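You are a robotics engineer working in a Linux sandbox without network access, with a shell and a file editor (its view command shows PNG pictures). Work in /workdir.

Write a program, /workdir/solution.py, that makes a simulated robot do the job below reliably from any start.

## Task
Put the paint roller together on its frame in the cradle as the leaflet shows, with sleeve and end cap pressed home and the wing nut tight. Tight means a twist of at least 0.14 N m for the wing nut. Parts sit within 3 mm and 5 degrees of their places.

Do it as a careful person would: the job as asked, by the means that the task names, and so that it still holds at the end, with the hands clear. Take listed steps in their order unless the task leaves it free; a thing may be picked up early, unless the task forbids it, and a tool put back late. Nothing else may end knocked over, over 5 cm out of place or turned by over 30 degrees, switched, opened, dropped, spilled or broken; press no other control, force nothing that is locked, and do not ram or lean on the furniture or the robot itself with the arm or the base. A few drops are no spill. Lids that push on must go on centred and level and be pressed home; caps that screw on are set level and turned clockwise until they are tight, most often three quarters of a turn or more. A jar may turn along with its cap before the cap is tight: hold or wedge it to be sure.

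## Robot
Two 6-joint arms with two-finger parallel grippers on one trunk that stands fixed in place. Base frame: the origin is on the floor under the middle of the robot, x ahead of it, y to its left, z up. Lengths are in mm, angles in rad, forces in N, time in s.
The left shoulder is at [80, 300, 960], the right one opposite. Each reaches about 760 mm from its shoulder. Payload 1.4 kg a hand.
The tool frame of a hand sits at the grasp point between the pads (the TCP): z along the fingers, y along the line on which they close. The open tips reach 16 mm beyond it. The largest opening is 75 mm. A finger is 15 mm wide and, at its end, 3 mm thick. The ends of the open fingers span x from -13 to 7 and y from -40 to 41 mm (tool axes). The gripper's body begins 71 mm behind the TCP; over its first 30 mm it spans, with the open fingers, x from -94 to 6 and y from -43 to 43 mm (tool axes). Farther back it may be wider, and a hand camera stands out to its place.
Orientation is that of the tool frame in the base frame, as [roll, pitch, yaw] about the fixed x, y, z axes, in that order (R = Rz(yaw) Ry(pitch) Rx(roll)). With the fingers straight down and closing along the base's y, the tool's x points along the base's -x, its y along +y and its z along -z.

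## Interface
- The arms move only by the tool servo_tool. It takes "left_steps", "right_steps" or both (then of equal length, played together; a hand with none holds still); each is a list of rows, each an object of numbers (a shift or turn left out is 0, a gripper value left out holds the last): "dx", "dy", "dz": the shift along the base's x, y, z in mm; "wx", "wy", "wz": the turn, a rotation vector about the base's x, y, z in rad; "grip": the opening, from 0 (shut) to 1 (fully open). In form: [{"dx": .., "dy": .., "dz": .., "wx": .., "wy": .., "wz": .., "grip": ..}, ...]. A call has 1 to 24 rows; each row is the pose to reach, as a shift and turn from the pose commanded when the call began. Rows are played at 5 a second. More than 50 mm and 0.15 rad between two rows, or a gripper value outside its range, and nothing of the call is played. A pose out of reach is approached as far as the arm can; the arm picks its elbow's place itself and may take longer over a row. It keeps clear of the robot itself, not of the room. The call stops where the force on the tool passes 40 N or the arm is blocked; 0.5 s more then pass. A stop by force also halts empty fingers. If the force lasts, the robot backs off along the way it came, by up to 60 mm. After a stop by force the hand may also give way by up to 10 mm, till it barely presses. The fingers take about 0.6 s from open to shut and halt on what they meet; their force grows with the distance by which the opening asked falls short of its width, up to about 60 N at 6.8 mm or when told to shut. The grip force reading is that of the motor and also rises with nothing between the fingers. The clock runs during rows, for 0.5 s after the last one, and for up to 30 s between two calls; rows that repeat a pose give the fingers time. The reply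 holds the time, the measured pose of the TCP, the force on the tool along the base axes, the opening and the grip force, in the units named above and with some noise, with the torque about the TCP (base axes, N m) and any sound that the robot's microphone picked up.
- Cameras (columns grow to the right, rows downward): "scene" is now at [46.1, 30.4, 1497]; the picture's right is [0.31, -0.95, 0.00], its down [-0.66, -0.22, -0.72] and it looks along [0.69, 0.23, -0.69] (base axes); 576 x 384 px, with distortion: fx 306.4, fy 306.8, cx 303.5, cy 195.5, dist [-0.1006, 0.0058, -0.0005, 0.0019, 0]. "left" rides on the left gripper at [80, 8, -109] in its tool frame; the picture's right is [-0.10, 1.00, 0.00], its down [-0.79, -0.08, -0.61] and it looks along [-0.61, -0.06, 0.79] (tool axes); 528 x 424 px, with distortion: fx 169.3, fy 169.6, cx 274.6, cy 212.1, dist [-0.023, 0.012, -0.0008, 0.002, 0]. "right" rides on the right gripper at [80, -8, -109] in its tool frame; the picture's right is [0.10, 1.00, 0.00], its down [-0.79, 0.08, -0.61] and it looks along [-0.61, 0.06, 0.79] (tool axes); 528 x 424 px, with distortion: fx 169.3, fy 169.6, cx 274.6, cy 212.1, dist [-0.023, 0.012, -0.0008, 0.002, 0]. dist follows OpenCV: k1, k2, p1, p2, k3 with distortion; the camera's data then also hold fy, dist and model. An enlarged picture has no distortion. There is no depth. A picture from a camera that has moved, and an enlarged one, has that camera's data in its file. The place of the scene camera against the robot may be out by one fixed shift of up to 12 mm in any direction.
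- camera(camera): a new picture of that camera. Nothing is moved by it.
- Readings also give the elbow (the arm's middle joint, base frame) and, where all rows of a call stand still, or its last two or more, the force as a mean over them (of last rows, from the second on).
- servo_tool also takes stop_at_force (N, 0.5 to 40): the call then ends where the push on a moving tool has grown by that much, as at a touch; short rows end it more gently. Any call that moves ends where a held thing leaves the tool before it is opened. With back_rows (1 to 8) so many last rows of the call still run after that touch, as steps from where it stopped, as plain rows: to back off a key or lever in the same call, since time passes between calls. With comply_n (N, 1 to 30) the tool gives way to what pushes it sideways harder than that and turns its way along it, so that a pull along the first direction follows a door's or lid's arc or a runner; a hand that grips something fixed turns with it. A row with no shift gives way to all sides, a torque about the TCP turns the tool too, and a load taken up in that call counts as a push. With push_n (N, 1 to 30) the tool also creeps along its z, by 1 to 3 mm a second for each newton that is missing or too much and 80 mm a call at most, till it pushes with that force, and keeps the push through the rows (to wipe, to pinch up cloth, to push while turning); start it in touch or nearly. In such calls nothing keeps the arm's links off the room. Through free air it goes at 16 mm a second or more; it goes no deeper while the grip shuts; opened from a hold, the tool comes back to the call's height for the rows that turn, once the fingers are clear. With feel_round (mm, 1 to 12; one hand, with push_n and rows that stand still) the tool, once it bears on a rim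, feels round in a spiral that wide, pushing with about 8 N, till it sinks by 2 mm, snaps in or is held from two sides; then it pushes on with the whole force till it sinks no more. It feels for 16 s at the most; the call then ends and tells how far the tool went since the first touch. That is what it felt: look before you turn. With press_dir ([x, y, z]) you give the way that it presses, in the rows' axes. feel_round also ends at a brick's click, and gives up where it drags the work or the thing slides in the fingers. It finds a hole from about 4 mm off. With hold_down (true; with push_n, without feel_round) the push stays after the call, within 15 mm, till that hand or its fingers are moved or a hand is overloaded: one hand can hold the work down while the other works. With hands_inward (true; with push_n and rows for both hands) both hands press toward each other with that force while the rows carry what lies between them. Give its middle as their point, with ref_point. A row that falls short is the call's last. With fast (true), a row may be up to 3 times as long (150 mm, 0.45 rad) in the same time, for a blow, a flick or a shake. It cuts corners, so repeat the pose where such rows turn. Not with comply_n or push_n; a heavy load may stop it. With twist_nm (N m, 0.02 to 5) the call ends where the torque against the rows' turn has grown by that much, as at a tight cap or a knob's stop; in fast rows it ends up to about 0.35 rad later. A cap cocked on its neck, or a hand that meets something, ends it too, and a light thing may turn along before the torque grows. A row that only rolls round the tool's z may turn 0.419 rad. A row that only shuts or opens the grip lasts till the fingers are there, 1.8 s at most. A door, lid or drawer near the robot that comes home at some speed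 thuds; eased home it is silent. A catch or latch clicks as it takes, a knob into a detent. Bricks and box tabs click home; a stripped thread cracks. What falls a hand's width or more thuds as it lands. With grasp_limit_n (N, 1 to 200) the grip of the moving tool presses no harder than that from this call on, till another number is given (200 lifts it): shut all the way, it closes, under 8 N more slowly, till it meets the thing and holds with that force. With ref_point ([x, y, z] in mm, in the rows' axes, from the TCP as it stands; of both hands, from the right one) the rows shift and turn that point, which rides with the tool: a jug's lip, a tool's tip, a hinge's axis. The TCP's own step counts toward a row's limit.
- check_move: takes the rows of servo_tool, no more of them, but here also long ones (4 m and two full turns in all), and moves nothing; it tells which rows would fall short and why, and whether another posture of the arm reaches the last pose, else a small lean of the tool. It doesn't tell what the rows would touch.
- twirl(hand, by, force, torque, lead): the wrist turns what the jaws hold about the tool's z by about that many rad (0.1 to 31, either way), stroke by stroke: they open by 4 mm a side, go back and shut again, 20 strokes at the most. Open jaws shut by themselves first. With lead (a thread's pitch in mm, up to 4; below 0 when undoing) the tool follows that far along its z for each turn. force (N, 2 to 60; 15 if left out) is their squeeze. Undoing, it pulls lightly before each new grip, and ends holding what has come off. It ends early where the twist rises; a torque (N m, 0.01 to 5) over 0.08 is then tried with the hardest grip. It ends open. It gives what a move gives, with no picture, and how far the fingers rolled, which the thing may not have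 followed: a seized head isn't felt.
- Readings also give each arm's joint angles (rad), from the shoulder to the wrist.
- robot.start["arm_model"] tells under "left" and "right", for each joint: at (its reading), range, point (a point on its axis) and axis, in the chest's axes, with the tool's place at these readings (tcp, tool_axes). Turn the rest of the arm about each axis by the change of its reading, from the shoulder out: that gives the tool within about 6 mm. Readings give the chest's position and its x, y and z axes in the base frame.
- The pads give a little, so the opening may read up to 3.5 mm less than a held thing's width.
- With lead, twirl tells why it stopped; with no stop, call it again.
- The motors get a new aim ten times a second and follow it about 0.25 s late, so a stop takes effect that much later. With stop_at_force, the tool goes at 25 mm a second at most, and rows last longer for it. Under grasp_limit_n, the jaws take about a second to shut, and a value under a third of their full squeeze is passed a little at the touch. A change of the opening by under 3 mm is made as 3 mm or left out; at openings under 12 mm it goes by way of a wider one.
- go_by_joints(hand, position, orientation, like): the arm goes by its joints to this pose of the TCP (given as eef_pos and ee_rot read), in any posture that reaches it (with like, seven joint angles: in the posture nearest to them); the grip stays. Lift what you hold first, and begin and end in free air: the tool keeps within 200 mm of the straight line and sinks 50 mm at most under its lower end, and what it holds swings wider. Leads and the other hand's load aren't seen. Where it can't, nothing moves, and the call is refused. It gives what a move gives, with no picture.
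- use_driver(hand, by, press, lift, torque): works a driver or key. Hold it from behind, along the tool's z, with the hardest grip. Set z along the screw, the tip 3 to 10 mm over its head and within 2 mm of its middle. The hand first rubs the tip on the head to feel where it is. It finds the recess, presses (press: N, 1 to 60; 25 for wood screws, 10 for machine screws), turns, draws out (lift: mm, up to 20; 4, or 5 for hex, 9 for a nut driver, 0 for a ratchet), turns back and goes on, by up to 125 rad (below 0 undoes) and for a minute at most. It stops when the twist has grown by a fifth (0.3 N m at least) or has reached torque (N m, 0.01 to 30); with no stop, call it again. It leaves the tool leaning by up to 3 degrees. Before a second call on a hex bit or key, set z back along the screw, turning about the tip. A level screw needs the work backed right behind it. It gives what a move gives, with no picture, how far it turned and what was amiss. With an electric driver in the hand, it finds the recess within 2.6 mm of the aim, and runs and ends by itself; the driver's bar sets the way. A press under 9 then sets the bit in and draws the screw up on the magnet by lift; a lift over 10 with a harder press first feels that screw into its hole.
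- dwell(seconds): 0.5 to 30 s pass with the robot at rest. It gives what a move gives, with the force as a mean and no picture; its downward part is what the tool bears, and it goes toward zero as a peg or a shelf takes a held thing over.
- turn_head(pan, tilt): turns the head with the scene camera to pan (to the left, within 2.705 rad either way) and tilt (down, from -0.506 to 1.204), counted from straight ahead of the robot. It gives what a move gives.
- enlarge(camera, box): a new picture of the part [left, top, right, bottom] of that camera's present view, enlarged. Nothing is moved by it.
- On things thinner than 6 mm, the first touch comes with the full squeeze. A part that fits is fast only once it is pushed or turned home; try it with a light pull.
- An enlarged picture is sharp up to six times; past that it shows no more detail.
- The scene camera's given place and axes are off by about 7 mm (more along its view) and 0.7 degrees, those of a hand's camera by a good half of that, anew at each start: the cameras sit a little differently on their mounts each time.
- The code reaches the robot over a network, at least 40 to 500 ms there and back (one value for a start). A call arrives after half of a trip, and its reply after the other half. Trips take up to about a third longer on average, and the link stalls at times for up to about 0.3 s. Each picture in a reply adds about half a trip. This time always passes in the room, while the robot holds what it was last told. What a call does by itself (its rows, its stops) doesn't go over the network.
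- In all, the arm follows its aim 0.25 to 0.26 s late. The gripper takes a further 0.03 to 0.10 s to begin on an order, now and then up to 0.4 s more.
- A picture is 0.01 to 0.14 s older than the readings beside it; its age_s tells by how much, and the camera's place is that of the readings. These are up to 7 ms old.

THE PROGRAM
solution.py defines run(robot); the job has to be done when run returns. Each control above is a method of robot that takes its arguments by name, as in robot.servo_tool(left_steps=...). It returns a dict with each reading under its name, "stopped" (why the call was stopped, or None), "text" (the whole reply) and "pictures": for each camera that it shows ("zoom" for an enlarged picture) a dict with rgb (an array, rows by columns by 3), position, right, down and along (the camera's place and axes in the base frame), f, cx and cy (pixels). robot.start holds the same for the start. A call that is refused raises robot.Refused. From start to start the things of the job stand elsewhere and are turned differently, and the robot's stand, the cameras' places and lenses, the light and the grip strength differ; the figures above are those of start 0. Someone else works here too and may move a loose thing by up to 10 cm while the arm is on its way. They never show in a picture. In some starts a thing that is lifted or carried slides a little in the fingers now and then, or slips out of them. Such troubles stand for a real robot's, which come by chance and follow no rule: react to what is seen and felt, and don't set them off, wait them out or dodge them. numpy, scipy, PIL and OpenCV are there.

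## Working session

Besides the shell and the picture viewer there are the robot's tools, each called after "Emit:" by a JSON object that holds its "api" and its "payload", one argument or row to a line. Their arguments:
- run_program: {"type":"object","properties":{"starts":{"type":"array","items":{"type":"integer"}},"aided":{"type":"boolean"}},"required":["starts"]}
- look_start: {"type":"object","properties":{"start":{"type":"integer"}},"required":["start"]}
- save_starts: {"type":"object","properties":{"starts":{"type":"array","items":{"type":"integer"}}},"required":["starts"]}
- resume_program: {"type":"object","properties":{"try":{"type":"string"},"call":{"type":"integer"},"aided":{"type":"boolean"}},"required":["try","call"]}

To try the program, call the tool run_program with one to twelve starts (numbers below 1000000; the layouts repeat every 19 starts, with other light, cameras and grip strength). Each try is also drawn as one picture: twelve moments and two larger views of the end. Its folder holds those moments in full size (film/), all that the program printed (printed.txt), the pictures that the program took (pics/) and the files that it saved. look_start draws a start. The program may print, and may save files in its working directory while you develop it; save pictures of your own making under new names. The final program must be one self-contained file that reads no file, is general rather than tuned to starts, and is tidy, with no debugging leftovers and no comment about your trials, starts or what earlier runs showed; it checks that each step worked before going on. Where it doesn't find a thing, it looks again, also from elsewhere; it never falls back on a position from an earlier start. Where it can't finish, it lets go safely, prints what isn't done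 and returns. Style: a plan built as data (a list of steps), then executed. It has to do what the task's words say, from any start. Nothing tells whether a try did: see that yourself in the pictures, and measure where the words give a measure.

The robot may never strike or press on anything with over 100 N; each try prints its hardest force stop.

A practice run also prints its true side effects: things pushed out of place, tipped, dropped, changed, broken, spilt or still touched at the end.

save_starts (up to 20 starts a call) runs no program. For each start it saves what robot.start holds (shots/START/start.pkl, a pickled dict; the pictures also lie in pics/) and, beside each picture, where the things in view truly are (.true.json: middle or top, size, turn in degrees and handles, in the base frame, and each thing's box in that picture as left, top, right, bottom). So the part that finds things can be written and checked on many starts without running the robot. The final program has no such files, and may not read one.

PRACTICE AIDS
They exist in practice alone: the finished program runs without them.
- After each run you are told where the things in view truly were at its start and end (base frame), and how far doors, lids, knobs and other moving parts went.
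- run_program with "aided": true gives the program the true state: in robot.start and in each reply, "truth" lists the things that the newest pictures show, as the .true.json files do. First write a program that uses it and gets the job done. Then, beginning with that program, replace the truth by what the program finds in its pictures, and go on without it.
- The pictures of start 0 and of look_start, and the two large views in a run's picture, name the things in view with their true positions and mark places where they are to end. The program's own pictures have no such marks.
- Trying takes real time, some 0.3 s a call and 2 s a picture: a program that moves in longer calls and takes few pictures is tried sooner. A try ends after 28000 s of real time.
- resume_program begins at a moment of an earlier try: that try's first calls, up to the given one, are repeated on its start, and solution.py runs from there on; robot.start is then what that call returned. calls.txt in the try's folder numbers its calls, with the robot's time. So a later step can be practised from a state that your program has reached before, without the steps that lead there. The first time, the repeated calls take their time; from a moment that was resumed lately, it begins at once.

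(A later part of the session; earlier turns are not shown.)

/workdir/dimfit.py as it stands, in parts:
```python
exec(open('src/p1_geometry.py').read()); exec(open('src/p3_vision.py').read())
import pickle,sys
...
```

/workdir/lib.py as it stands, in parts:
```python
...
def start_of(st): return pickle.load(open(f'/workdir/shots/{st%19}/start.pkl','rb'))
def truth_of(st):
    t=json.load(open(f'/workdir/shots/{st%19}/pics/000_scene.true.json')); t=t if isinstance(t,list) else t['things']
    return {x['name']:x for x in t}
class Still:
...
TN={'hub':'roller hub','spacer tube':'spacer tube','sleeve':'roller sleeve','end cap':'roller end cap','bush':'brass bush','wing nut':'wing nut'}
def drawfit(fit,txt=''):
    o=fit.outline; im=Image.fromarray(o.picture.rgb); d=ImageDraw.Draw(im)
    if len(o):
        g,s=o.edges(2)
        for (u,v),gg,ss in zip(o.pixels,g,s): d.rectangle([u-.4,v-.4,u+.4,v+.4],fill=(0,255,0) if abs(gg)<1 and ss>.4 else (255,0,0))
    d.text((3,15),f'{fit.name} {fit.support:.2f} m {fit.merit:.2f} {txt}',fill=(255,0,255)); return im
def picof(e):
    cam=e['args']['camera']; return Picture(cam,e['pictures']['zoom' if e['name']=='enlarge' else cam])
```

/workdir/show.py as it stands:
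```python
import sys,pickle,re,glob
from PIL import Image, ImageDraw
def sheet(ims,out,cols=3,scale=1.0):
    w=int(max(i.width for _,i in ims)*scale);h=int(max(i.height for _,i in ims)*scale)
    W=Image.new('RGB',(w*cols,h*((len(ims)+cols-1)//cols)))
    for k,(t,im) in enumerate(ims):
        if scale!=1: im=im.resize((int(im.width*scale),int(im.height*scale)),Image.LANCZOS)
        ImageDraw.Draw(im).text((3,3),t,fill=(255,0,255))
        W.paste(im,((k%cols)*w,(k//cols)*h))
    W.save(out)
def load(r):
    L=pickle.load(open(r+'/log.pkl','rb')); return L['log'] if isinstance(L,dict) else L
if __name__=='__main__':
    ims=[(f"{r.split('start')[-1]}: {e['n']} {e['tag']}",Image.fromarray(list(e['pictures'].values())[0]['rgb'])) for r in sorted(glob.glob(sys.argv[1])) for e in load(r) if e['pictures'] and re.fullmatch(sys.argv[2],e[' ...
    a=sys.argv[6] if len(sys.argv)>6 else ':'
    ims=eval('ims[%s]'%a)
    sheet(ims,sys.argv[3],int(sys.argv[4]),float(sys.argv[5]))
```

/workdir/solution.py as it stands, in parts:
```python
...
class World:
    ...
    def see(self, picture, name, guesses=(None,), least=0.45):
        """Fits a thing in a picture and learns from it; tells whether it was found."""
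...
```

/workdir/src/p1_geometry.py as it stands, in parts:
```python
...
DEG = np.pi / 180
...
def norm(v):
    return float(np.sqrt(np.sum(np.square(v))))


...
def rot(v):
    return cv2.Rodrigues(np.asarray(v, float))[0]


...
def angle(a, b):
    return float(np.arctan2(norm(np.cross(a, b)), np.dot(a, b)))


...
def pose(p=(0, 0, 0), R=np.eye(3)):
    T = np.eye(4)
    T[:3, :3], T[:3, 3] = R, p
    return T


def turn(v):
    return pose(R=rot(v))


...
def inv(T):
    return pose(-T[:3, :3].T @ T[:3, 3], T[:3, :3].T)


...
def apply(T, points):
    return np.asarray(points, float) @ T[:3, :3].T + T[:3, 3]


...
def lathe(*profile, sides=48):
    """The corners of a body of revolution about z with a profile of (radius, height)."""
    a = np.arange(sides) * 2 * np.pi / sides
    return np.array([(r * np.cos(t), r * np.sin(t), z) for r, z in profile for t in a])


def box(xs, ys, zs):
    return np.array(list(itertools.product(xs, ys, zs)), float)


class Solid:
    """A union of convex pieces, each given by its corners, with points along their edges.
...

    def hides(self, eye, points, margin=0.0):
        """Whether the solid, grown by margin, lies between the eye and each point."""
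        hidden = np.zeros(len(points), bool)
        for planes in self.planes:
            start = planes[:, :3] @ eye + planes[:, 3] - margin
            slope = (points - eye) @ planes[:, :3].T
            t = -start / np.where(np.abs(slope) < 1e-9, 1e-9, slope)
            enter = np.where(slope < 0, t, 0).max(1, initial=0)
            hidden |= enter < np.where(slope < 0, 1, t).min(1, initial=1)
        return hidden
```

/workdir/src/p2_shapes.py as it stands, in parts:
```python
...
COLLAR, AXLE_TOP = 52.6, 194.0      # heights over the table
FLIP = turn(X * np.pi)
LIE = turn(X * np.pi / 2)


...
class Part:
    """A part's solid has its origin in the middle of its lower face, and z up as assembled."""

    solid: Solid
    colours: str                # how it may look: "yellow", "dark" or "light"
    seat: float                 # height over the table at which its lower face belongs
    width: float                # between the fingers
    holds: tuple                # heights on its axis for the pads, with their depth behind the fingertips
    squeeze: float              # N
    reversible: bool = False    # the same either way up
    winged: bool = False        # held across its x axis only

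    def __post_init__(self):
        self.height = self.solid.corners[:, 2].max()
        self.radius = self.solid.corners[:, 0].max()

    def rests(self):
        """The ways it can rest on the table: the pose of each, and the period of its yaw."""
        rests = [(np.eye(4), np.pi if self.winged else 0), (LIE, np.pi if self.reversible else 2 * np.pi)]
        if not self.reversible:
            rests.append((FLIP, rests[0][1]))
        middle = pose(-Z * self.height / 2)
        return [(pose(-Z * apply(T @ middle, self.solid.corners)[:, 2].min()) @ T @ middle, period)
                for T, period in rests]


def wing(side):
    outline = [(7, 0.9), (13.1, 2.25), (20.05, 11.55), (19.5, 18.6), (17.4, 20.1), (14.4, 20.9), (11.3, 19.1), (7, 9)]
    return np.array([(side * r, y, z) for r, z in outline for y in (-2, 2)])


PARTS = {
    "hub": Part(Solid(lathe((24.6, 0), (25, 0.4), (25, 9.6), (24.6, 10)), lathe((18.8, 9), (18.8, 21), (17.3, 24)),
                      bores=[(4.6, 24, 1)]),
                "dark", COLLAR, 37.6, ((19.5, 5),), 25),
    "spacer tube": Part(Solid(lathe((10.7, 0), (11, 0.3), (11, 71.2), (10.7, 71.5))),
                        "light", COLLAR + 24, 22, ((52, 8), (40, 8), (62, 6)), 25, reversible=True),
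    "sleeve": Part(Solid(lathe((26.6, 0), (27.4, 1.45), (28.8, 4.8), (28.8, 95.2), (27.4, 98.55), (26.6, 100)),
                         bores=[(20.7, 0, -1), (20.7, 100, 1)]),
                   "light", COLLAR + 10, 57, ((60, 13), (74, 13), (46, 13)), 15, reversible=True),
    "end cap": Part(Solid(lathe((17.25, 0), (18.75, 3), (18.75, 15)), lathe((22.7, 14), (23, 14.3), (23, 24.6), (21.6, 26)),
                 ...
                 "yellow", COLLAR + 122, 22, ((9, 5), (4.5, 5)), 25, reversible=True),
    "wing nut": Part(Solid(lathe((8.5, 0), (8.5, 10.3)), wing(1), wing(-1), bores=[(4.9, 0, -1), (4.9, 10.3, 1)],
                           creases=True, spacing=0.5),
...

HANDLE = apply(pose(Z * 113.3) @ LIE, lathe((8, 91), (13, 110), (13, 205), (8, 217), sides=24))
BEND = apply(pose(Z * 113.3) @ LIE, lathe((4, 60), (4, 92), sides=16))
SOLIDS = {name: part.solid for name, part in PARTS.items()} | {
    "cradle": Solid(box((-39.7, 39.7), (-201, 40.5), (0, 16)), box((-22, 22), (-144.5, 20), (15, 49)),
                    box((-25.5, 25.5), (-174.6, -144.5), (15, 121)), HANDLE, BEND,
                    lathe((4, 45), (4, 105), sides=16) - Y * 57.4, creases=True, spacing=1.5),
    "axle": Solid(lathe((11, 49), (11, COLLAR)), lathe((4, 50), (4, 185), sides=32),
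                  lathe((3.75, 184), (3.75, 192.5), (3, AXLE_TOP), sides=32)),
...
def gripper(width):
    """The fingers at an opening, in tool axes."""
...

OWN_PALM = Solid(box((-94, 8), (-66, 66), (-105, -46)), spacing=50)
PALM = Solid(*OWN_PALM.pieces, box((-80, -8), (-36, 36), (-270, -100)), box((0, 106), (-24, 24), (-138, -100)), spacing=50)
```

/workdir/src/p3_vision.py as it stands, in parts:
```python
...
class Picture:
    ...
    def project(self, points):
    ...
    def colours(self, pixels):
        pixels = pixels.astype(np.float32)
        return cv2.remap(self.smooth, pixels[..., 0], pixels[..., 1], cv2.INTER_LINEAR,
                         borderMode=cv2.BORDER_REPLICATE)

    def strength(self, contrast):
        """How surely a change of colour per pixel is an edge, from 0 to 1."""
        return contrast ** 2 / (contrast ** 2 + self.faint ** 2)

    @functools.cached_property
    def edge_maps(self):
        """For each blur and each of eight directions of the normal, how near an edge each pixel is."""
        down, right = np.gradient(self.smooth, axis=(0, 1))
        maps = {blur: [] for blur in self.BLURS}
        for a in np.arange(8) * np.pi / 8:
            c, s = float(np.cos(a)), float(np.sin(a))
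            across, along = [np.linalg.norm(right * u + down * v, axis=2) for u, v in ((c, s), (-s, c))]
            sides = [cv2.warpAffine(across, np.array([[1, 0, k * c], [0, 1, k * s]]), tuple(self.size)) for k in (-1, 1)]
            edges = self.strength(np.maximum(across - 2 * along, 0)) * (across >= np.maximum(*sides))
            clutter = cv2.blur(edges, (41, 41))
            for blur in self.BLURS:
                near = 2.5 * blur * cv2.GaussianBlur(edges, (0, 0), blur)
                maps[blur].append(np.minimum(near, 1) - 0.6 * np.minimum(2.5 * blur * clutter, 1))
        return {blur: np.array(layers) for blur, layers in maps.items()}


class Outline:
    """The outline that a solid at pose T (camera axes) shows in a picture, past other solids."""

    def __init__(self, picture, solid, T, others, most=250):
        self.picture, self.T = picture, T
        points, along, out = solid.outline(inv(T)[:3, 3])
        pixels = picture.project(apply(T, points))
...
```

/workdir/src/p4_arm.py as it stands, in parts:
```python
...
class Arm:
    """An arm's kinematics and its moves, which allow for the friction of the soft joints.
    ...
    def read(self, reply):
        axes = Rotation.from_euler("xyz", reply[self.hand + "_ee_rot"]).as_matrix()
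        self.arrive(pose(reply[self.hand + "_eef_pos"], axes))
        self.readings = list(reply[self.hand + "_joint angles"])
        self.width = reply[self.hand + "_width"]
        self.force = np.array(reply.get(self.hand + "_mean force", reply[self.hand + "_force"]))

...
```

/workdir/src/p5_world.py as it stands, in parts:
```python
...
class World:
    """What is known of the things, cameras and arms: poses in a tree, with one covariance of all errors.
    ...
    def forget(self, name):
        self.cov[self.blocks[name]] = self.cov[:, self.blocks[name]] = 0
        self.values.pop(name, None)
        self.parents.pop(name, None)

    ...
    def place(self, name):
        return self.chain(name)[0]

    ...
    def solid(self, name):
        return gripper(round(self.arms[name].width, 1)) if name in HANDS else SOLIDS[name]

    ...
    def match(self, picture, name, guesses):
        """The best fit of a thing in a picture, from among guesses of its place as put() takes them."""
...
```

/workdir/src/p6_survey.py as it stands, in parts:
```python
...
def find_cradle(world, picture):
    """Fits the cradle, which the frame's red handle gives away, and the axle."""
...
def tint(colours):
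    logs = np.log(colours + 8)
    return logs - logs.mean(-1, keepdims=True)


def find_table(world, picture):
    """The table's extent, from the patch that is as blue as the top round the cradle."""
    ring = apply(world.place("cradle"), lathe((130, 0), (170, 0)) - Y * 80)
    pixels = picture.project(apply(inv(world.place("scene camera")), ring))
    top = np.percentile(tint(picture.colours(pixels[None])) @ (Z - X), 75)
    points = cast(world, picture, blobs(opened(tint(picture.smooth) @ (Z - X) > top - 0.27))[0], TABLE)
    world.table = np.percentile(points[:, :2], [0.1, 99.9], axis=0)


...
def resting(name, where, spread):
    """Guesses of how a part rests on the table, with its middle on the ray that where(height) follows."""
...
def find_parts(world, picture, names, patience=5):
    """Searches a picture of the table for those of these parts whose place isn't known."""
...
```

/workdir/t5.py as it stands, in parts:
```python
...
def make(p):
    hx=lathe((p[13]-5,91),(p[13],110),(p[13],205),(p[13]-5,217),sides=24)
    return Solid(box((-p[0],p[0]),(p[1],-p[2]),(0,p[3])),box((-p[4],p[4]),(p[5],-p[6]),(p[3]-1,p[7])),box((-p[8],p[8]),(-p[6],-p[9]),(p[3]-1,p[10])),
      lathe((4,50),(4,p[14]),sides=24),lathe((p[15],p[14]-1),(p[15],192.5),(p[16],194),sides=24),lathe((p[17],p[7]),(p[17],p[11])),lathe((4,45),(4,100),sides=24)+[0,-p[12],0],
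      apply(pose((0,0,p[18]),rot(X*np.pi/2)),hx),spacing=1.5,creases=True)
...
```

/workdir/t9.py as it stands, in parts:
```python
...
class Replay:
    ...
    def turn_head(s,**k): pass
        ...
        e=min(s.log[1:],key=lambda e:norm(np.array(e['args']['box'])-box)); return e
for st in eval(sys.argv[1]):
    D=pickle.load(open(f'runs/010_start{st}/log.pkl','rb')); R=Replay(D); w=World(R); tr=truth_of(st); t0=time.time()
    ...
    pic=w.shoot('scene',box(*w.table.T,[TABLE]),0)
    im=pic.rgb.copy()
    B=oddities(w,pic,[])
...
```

View /workdir/v/m1.png

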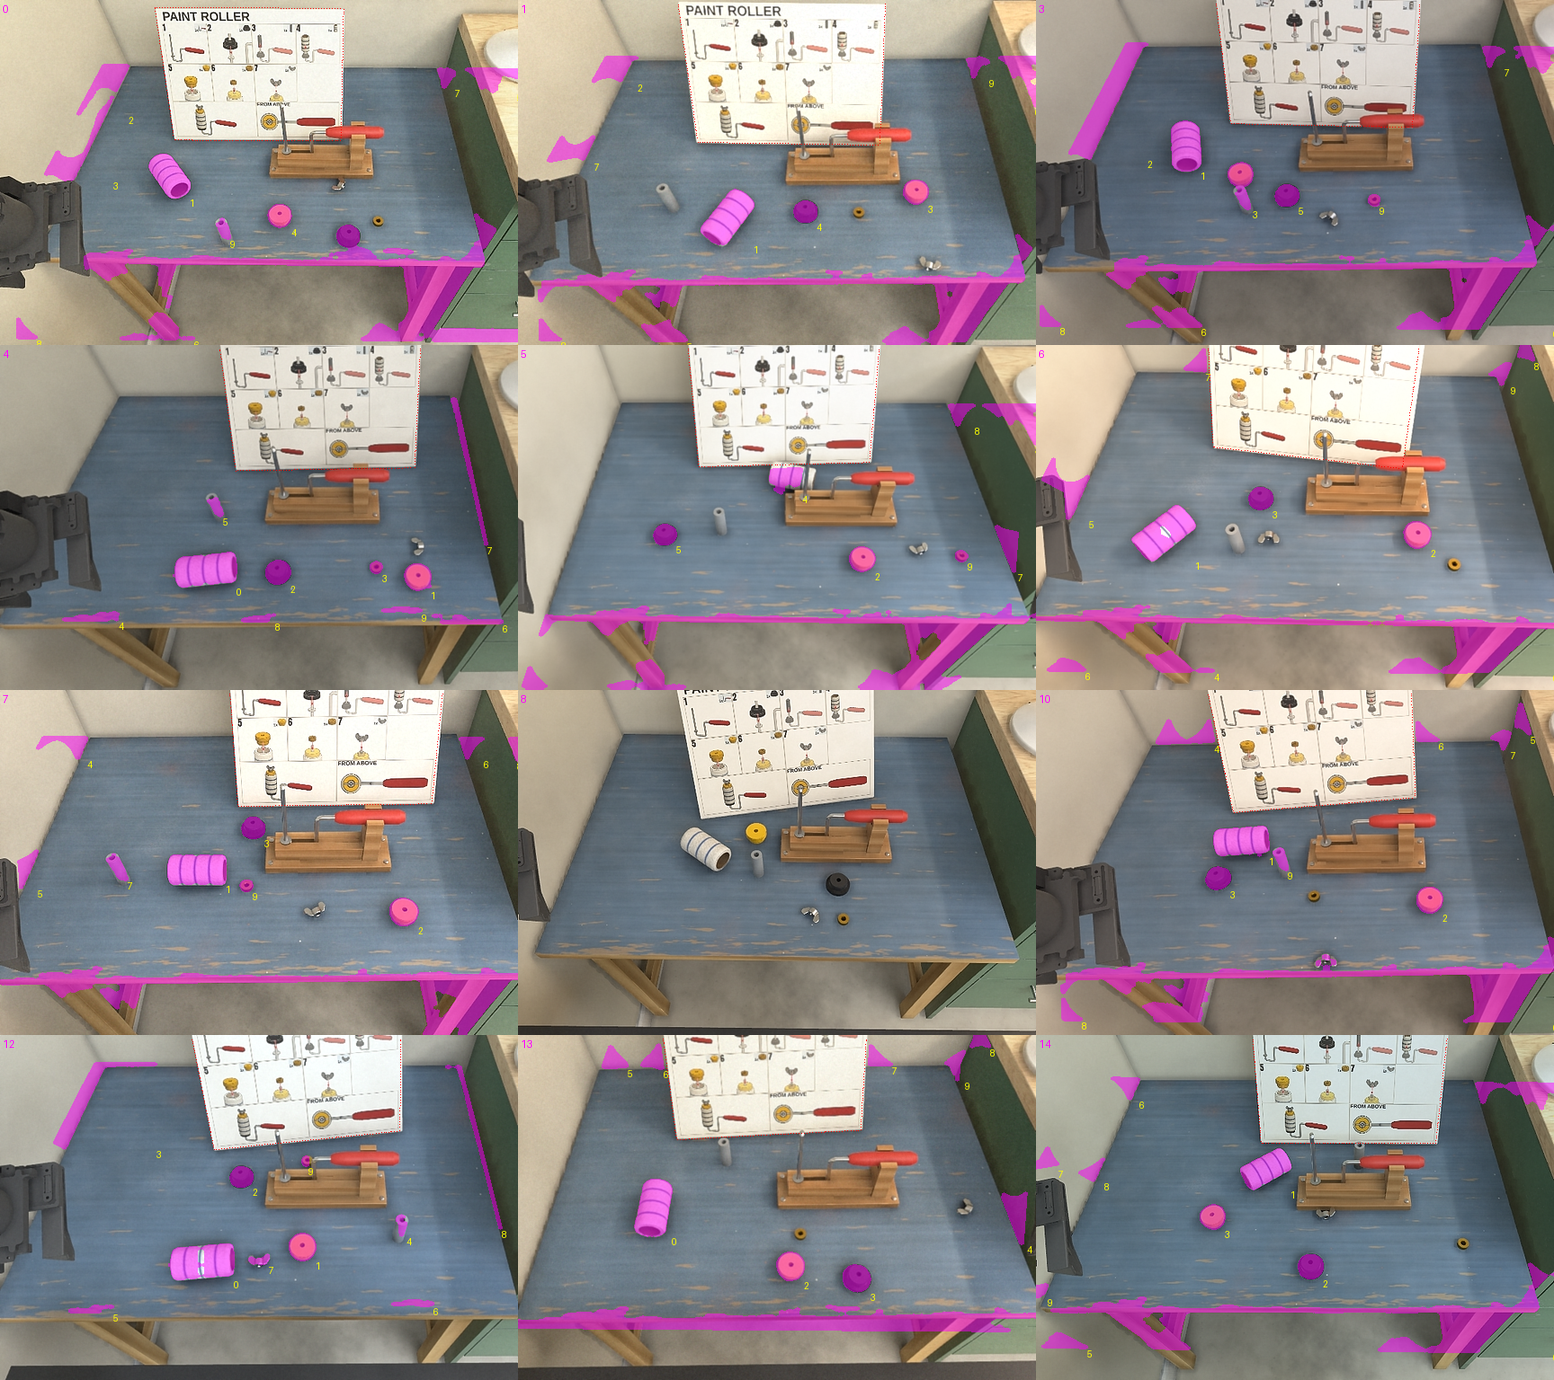

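```bash
cd /workdir && cat > t10.py <<'E'
exec(open('lib.py').read())
ims=[]
for st in (0,1,3,4,5,6,7,8,10,12,13,14):
    D=pickle.load(open(f'runs/010_start{st}/log.pkl','rb')); e=[e for e in D['log'] if e['tag']=='wide'][0]; pic=picof(e)
    c=np.array(truth_of(st)['roller frame']['centre'])+[0,100,0]; c[2]=740
    B=tint(pic.smooth)@(Z-X)
    px=pic.project(apply(inv(pic.reported),c+lathe((130,0),(170,0))-Y*80)); top=np.percentile(tint(pic.colours(px[None]))@(Z-X),75)
    print(st,round(top,2),np.percentile(B,[25,50,75,85,95]).round(2))
    if st in (0,6,8,14): ims+= [(str(st),Image.fromarray(pic.rgb)),('',Image.fromarray(np.clip(128+200*B,0,255).astype(np.uint8)).convert('RGB'))]
sheet(ims,'v/m1.png',4,.6)
E
python3 t10.py
```

```text
0 0.18 [-0.21 -0.17 -0.09 -0.05  0.2 ]
1 0.16 [-0.22 -0.18 -0.09  0.03  0.19]
3 0.25 [-0.13 -0.11 -0.02  0.1   0.26]
4 0.26 [-0.14 -0.11 -0.02  0.16  0.27]
5 0.23 [-0.15 -0.14 -0.05  0.07  0.24]
6 0.13 [-0.26 -0.21 -0.13  0.1   0.15]
7 0.2 [-0.18 -0.15 -0.06  0.18  0.22]
8 0.19 [-0.2  -0.15 -0.06  0.09  0.22]
10 0.18 [-0.2  -0.17 -0.08  0.11  0.19]
12 0.31 [-0.07 -0.04  0.04  0.28  0.33]
13 0.17 [-0.21 -0.17 -0.08  0.14  0.19]
14 0.3 [-0.09 -0.05  0.04  0.26  0.32]
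```

View /workdir/v/m1.png

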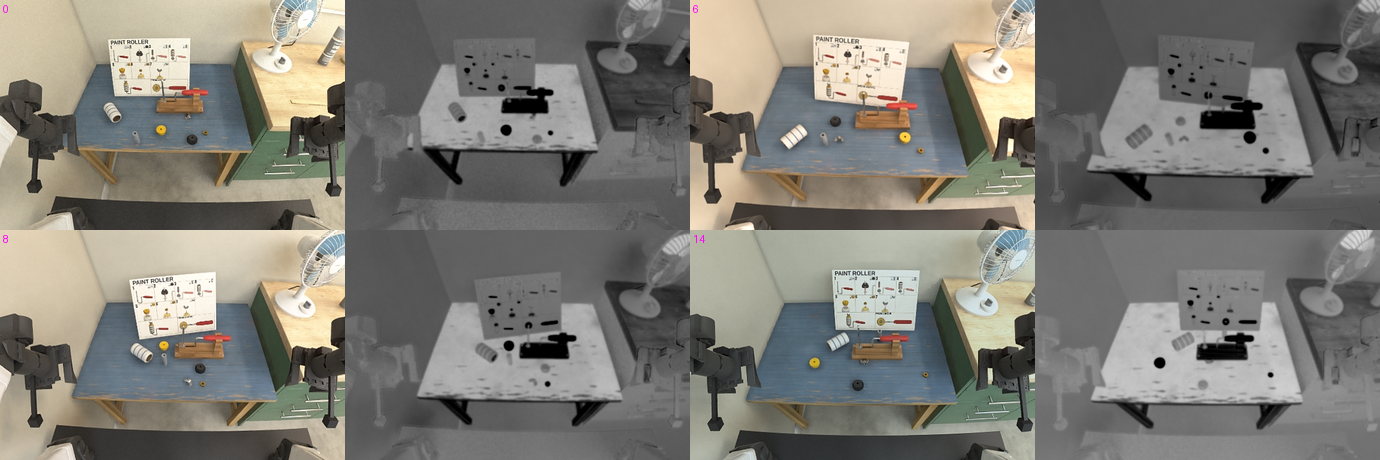

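```bash
cd /workdir && sed -i 's/> top - 0.27/> top - 0.12/' src/p6_survey.py && python3 - <<'E'
s=open('t9.py').read()
a=s.index("    im=pic.rgb.copy()")
s=s[:a]+'''    t0=time.time(); R.n=0; F.clear(); ok=find_parts(w,pic,PARTS); sh=w.place('cradle')[:3,3]-[c[0],c[1],740]
    print('   ',ok,R.n,f'{time.time()-t0:.0f}s',' '.join(f"{n[:4]} {norm(apply(w.place(n),Z*PARTS[n].height/2)-sh-tr[TN[n]]['centre']):.0f}/{np.degrees(angle(w.place(n)[:3,2],Z)):.0f}/{F[n].merit:.2f}" if n in w.values else n+' MISSING' for n in PARTS))
    ims+=[(str(st),drawfit(F[n]).crop((188,112,388,272))) if n in F else ('',Image.new('RGB',(200,160))) for n in PARTS]
sheet(ims,'v/m1.png',12,.65)
'''
s=s.replace("for st in eval","""F={}
_a=World.accept
def acc(s,f): F[f.name]=f; _a(s,f)
World.accept=acc
for st in eval""")
open('t9.py','w').write(s)
E
python3 t9.py '(0,1,3,4,5,6,7,8,10,12,13,14)'
```

```text
0 True [ 6. -0.] [-236. -417.  384.  486.] True [86. 81.] 0.5 0.5
    True 9 13s hub 2/0/0.87 spac 1/0/0.85 slee 6/90/0.50 end  1/0/0.92 bush 3/0/0.88 wing 2/90/0.61
1 True [-3. 10.] [-246. -406.  377.  504.] True [73. 56.] 0.5 0.5
    True 8 15s hub 3/0/0.86 spac 106/90/0.46 slee 5/90/0.44 end  5/0/0.86 bush 4/0/0.90 wing 6/90/0.47
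3 True [19. 12.] [-230. -404.  399.  505.] True [110.  13.] 0.5 0.6
    True 8 12s hub 4/0/0.90 spac 4/0/0.86 slee 8/90/0.45 end  4/0/0.89 bush 4/0/0.90 wing 3/90/0.49
4 True [-7.  8.] [-253. -404.  361.  501.] True [107. -71.] 0.5 0.6
    False 10 15s hub 3/0/0.85 spac 153/90/0.51 slee 3/90/0.43 end  5/0/0.86 bush 4/0/0.91 wing nut MISSING
5 True [ -3. -16.] [-249. -433.  369.  475.] True [141.  23.] 0.5 0.6
    True 10 12s hub 3/0/0.85 spac 2/0/0.80 slee 2/90/0.56 end  3/0/0.89 bush 5/0/0.87 wing 4/90/0.57
6 True [  8. -11.] [-241. -427.  387.  486.] True [114.  31.] 0.4 0.6
    True 10 16s hub 0/0/0.85 spac 175/90/0.49 slee 3/90/0.42 end  4/0/0.85 bush 5/0/0.88 wing 1/90/0.59
7 True [4. 5.] [-244. -419.  375.  490.] True [146. -95.] 0.4 0.6
    False 9 17s hub 3/0/0.90 spac 131/90/0.46 sleeve MISSING end  7/0/0.88 bush 4/0/0.85 wing nut MISSING
8 True [ 4. -1.] [-240. -420.  383.  489.] True [120.  25.] 0.4 0.5
    True 8 12s hub 2/0/0.91 spac 1/0/0.88 slee 1/90/0.50 end  1/0/0.91 bush 2/0/0.89 wing 1/90/0.53
10 True [-0.  1.] [-247. -419.  379.  491.] True [155.  22.] 0.4 0.6
    True 7 14s hub 5/0/0.89 spac 3/0/0.87 slee 5/90/0.46 end  6/0/0.87 bush 4/0/0.89 wing 6/90/0.55
12 True [7. 5.] [-243. -409.  382.  500.] True [143. -34.] 0.4 0.7
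    False 10 19s hub 2/0/0.90 spac 379/90/0.44 sleeve MISSING end  3/0/0.91 bush 1/0/0.94 wing 3/90/0.46
13 True [ 2. -0.] [-246. -418.  382.  493.] True [154.  56.] 0.5 0.6
    True 6 15s hub 4/0/0.82 spac 196/90/0.46 slee 7/90/0.49 end  4/0/0.90 bush 3/0/0.85 wing 6/90/0.55
14 True [ 2. 12.] [-244. -407.  379.  500.] True [154. -59.] 0.5 0.6
    False 10 15s hub 2/0/0.88 spac 227/90/0.51 slee 3/90/0.44 end  2/0/0.89 bush 4/0/0.85 wing nut MISSING
```

View /workdir/v/m1.png

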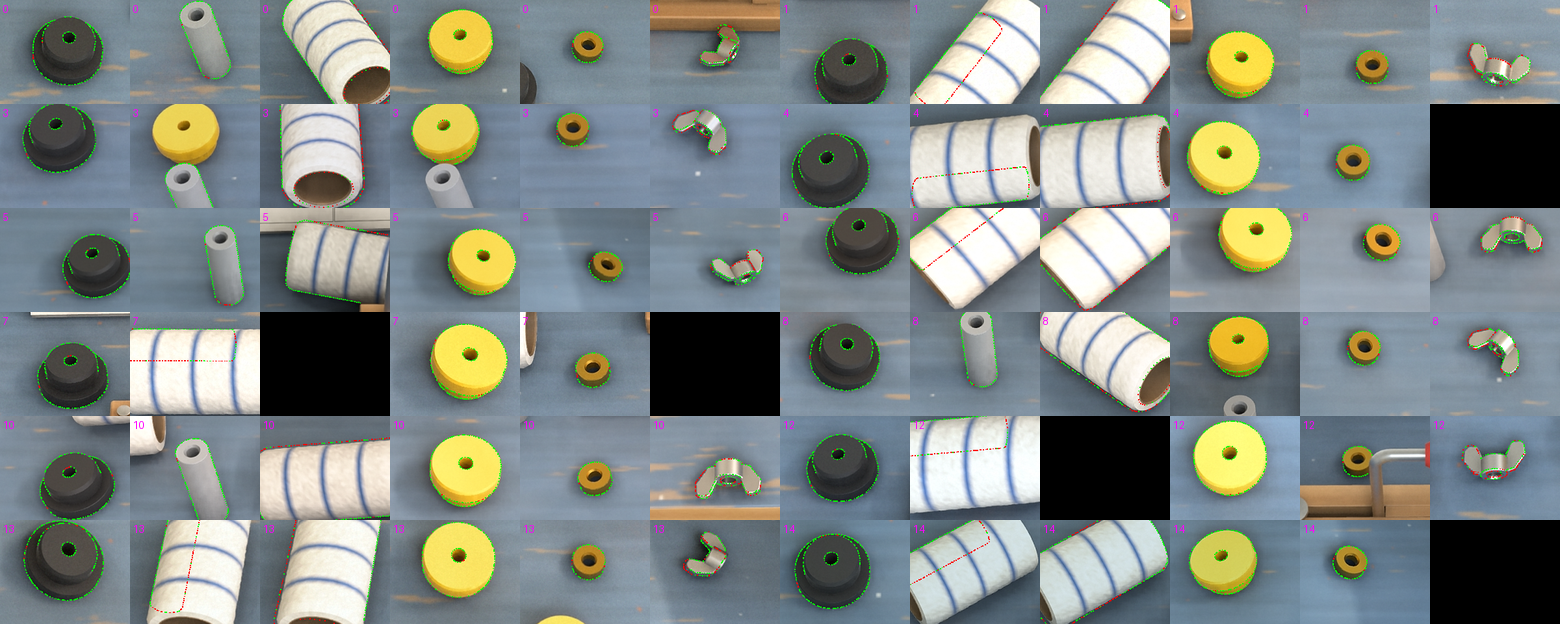

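```bash
cd /workdir && cat > t11.py <<'E'
exec(open('t9.py').read().split('F={}')[0])
from scipy.optimize import minimize
W=[]
for st in (0,1,3,4,6,7,8,10,12,13,14):
    D=pickle.load(open(f'runs/010_start{st}/log.pkl','rb')); R=Replay(D); w=World(R); tr=truth_of(st)
    for e in D['log']:
        if e['pictures']: break
        for a in w.arms.values(): a.read(e)
    pic=w.turn_head(0,.92); ok=find_cradle(w,pic); c=np.array(tr['roller frame']['centre'])+[0,100,0]; sh=w.place('cradle')[:3,3]-[c[0],c[1],740]
    P={n:picof([e for e in D['log'] if e['tag']==TN[n]][0]) for n in PARTS}
    for n in ('hub','end cap','bush','spacer tube'):
        w.see(P[n],n,resting(n,lambda h:np.r_[(tr[TN[n]]['centre']+sh)[:2],h],5)[:1])
    W.append((st,w,P,tr,sh))
def score(name,solid,draw=False):
    SOLIDS[name]=solid; PARTS[name].solid=solid; PARTS[name].__post_init__(); out=[]; ims=[]
    for st,w,P,tr,sh in W:
        t=tr[TN[name]]; T=PARTS[name].rests()[1][0]; mid=apply(T,Z*PARTS[name].height/2); yaw=t['yaw']*DEG+(0 if name=='wing nut' else 0)
        g=[(None,pose(np.r_[(t['centre']+sh)[:2]-(rot(Z*y)@mid)[:2],740],rot(Z*y))@T,[4,4,*ON_TABLE,.03],Z*PARTS[name].height/2) for y in (yaw,)]
        f=w.match(P[name],name,g); w.forget(name); out.append(f.support)
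        if draw: ims.append((str(st),drawfit(f).crop((148,72,428,312) if name=='sleeve' else (228,142,348,242))))
    if draw: sheet(ims,'v/m1.png',4,1.3 if name=='sleeve' else 3)
    return np.array(out)
def sleeve(R,L,r,c1=2.2,c2=4.8): return Solid(lathe((R-c1,0),(R-.64*c1,.3*c2),(R,c2),(R,L-c2),(R-.64*c1,L-.3*c2),(R-c1,L)),bores=[(r,0,-1),(r,L,1)])
if __name__=='__main__':
  for a in eval(sys.argv[1]): print(a,score('sleeve',sleeve(*a)).mean().round(3))
  score('sleeve',sleeve(*a),True)
E
python3 t11.py '[(28.8,100,20.7),(28.4,100,20.4),(28,100,20),(27.6,100,20),(28,99,20),(28,101,20),(28,100,20.5),(28,100,19.5),(28,100,20,1.5,3),(28,100,20,3,5),(28,100,20)]'
```

```text
(28.8, 100, 20.7) 0.36
(28.4, 100, 20.4) 0.612
(28, 100, 20) 0.628
(27.6, 100, 20) 0.531
(28, 99, 20) 0.713
(28, 101, 20) 0.6
(28, 100, 20.5) 0.636
(28, 100, 19.5) 0.617
(28, 100, 20, 1.5, 3) 0.572
(28, 100, 20, 3, 5) 0.675
(28, 100, 20) 0.628
```

View /workdir/v/m1.png

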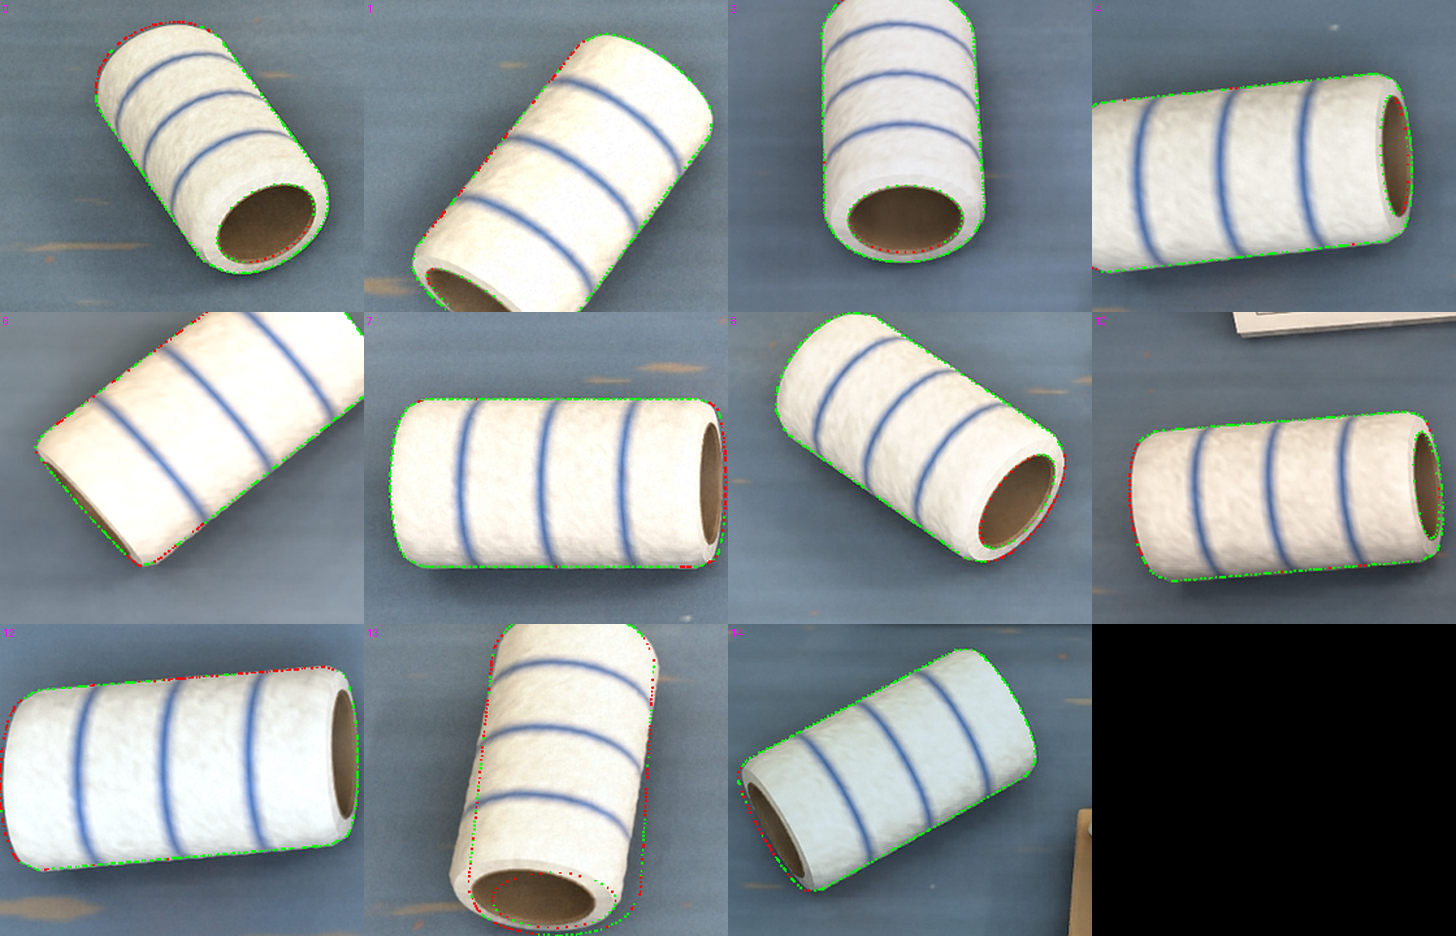

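```bash
cd /workdir && cat > t12.py <<'E'
__name__='x'
exec(open('t11.py').read())
def search(name,make,p,steps,rounds=2):
    p=np.array(p,float); best=np.sort(score(name,make(*p)))[1:].mean()
    for r in range(rounds):
        for i,s in enumerate(steps):
            for d in (s,-s):
                moved=False
                while s:
                    q=p.copy(); q[i]+=d/(1+r); v=np.sort(score(name,make(*q)))[1:].mean()
                    if v>best+.002: p,best,moved=q,v,True
                    else: break
                if moved: break
        print(name,p,round(best,3),flush=True)
    return p
def nut(R,H,b,t,*o):
    o=np.reshape(o,(-1,2)); wg=lambda s:np.array([(s*r,y,z) for r,z in o for y in (-t,t)])
    return Solid(lathe((R,0),(R,H)),wg(1),wg(-1),bores=[(b,0,-1),(b,H,1)],creases=True,spacing=.5)
if sys.argv[1]=='s':
    p=search('sleeve',sleeve,(28.1,100,20.4,3,5),(.2,0,.3,.6,.8)); p=search('sleeve',sleeve,p,(.1,.5,.2,.4,.6),1)
else:
    p=search('wing nut',nut,(8.5,10.3,4.9,2,7,.9,13.1,2.25,20.05,11.55,19.5,18.6,17.4,20.1,14.4,20.9,11.3,19.1,7,9),(.3,.4,.5,.3,0,.8,.8,.8,.5,1,.5,.8,.6,.5,.8,.5,.8,.8,0,1))
    print(score('wing nut',nut(*p),True))
E
(python3 t12.py s > v/s.txt &) ; timeout 500 python3 t12.py n; cat v/s.txt
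```

```text
wing nut [ 9.1  10.7   5.4   1.4   7.    0.9  13.1   2.25 19.55 11.55 19.   18.6  17.4  20.1  12.8  20.9  10.5  19.1   7.   10.  ] 0.692
wing nut [ 8.95 10.7   5.4   1.55  7.    0.9  13.1   2.25 19.55 11.55 19.   18.6  17.4  20.1  12.8  20.9  10.5  19.1   7.   10.  ] 0.724
[0.75 0.7  0.64 0.61 0.65 0.81 0.69 0.73 0.68 0.78 0.82]
sleeve [ 28.3 100.   20.4   3.6   5. ] 0.828
sleeve [ 28.3 100.   20.4   3.6   5. ] 0.828
sleeve [ 28.3 100.   20.4   3.6   5. ] 0.828
```

View /workdir/v/m1.png

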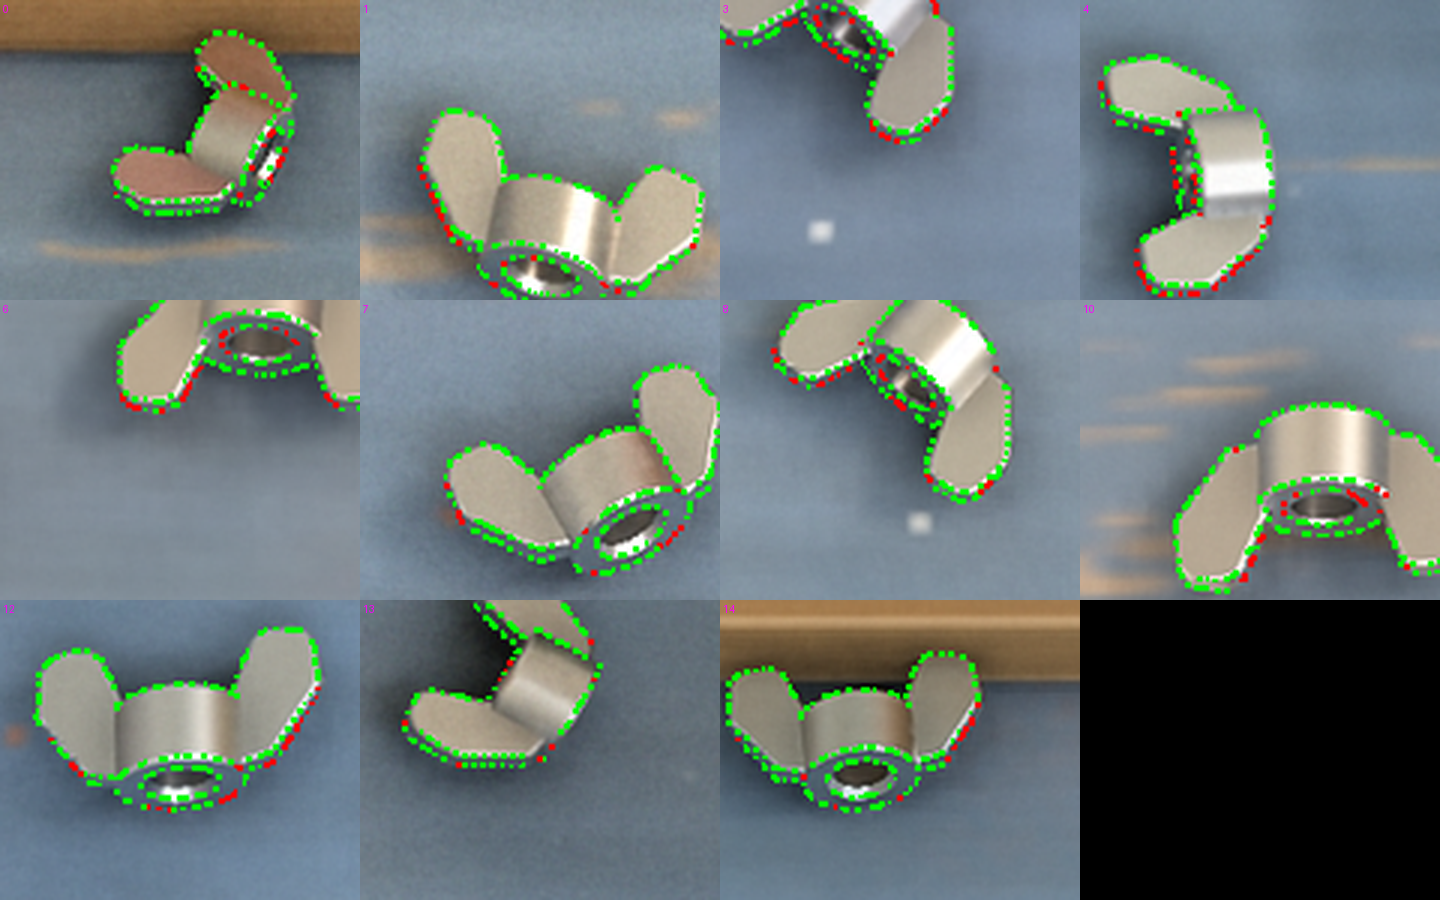

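```bash
cd /workdir && python3 - <<'E'
s=open('src/p2_shapes.py').read()
s=s.replace('''FLIP = turn(X * np.pi)
LIE = turn(X * np.pi / 2)
''','''FLIP, LIE = turn(Y * np.pi), turn(Y * np.pi / 2)
''')
s=s.replace('held across its x axis only','held across its y axis only')
s=s.replace('''self.radius = self.solid.corners[:, 0].max()''','''self.radius = self.solid.corners[:, 1].max()''')
s=s.replace('''[(7, 0.9), (13.1, 2.25), (20.05, 11.55), (19.5, 18.6), (17.4, 20.1), (14.4, 20.9), (11.3, 19.1), (7, 9)]
    return np.array([(side * r, y, z) for r, z in outline for y in (-2, 2)])''','''[(7, 0.9), (13.1, 2.25), (19.7, 11.55), (19.1, 18.6), (17.4, 20.1), (13, 20.9), (10.6, 19.1), (7, 10)]
    return np.array([(x, side * r, z) for r, z in outline for x in (-1.6, 1.6)])''')
s=s.replace('''lathe((8.5, 0), (8.5, 10.3)), wing(1), wing(-1), bores=[(4.9, 0, -1), (4.9, 10.3, 1)]''','''lathe((8.9, 0), (8.9, 10.6)), wing(1), wing(-1), bores=[(5.3, 0, -1), (5.3, 10.6, 1)]''')
s=s.replace('''lathe((26.6, 0), (27.4, 1.45), (28.8, 4.8), (28.8, 95.2), (27.4, 98.55), (26.6, 100)),
                         bores=[(20.7, 0, -1), (20.7, 100, 1)]''','''lathe((24.7, 0), (26, 1.5), (28.2, 5), (28.2, 95), (26, 98.5), (24.7, 100)),
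                         bores=[(20.4, 0, -1), (20.4, 100, 1)]''')
s=s.replace('COLLAR + 10, 57,','COLLAR + 10, 56,')
s=s.replace('''HANDLE = apply(pose(Z * 113.3) @ LIE, lathe((8, 91), (13, 110), (13, 205), (8, 217), sides=24))
BEND = apply(pose(Z * 113.3) @ LIE, lathe((4, 60), (4, 92), sides=16))''','''SHANK = pose(Z * 113.3, rot(X * np.pi / 2))
HANDLE = apply(SHANK, lathe((8, 91), (13, 110), (13, 205), (8, 217), sides=24))
BEND = apply(SHANK, lathe((4, 60), (4, 92), sides=16))''')
a=s.index('OWN_PALM =')
s=s[:a]+'''BLIND = Solid(box((-94, 8), (-66, 66), (-105, -46)), spacing=50)    # what a hand hides from its own camera
PALM = Solid(box((-94, 7), (-43, 43), (-105, -68)), box((-80, -8), (-36, 36), (-200, -100)),
             box((0, 80), (-20, 20), (-128, -104)), box((72, 104), (-23, 23), (-136, -102)), spacing=50)
LIMBS = {1: Solid(box((-45, 45), (-45, 45), (60, 300)), spacing=50),
         2: Solid(box((-90, 40), (-45, 45), (-40, 280)), spacing=50),
         3: Solid(box((-70, 35), (-40, 40), (-35, 110)), spacing=50), 6: PALM}
'''
open('src/p2_shapes.py','w').write(s)

s=open('src/p1_geometry.py').read()
s=s.replace('''    def hides(self''','''    @functools.cached_property
    def fences(self):
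        """A few planes round each piece."""
        facings = np.vstack([lathe((1, 0), sides=16), Z, -Z])
        return [planes if len(planes) < 18 else np.c_[facings, -(corners @ facings.T).max(0)]
                for planes, corners in zip(self.planes, self.pieces)]

    def gap(self, points):
        """How far each point is outside the solid, at least."""
        return np.min([(points @ fence[:, :3].T + fence[:, 3]).max(-1) for fence in self.fences], axis=0)

    @functools.lru_cache(maxsize=64)
    def dots(self, spacing):
        """Points spread over the surface."""
        found = []
        for corners in self.pieces:
            for triangle in corners[ConvexHull(corners).simplices]:
                n = int(np.linalg.norm(triangle - np.roll(triangle, 1, 0), axis=1).max() / spacing) + 1
                found += [np.array([i, j, n - i - j]) @ triangle / n for i in range(n + 1) for j in range(n + 1 - i)]
        found = np.vstack([self.corners, found])
        return found[np.unique((found / spacing).round(), axis=0, return_index=True)[1]]

    def hides(self''')
open('src/p1_geometry.py','w').write(s)
E
python3 - <<'E'
exec(open('/workdir/lib.py').read())
a=Arm(Still(start_of(0)),'left'); print(a.base,a.lengths,a.tail,a.low,a.high)
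print(len(PALM.dots(12)),len(PALM.dots(16)),len(gripper(50).dots(7)),len(gripper(50).dots(9)),[len(LIMBS[i].dots(40)) for i in (1,2,3)],len(SOLIDS['sleeve'].dots(12)))
print(start_of(0).keys())
E
```

```text
[ 60.  300.2 959.9] [ 20.   263.99 252.31  73.94] [ 43.96   0.04 166.31] [-3.02 -1.54  0.2  -1.3  -1.54 -2.06] [2.58 2.06 2.81 1.78 1.54 2.06]
653 324 336 230 [58, 94, 54] 162
dict_keys(['stopped', 'text', 'clock', 'left_eef_pos', 'left_ee_rot', 'left_force', 'left_ft_torque', 'left_width', 'left_finger_force', 'left_joint angles', 'left_elbow', 'right_eef_pos', 'right_ee_rot', 'right_force', 'right_ft_torque', 'right_width', 'right_finger_force', 'right_joint angles', 'right_elbow', 'chest position', 'chest axes', 'head pan, tilt', 'pictures', 'arm_model'])
```

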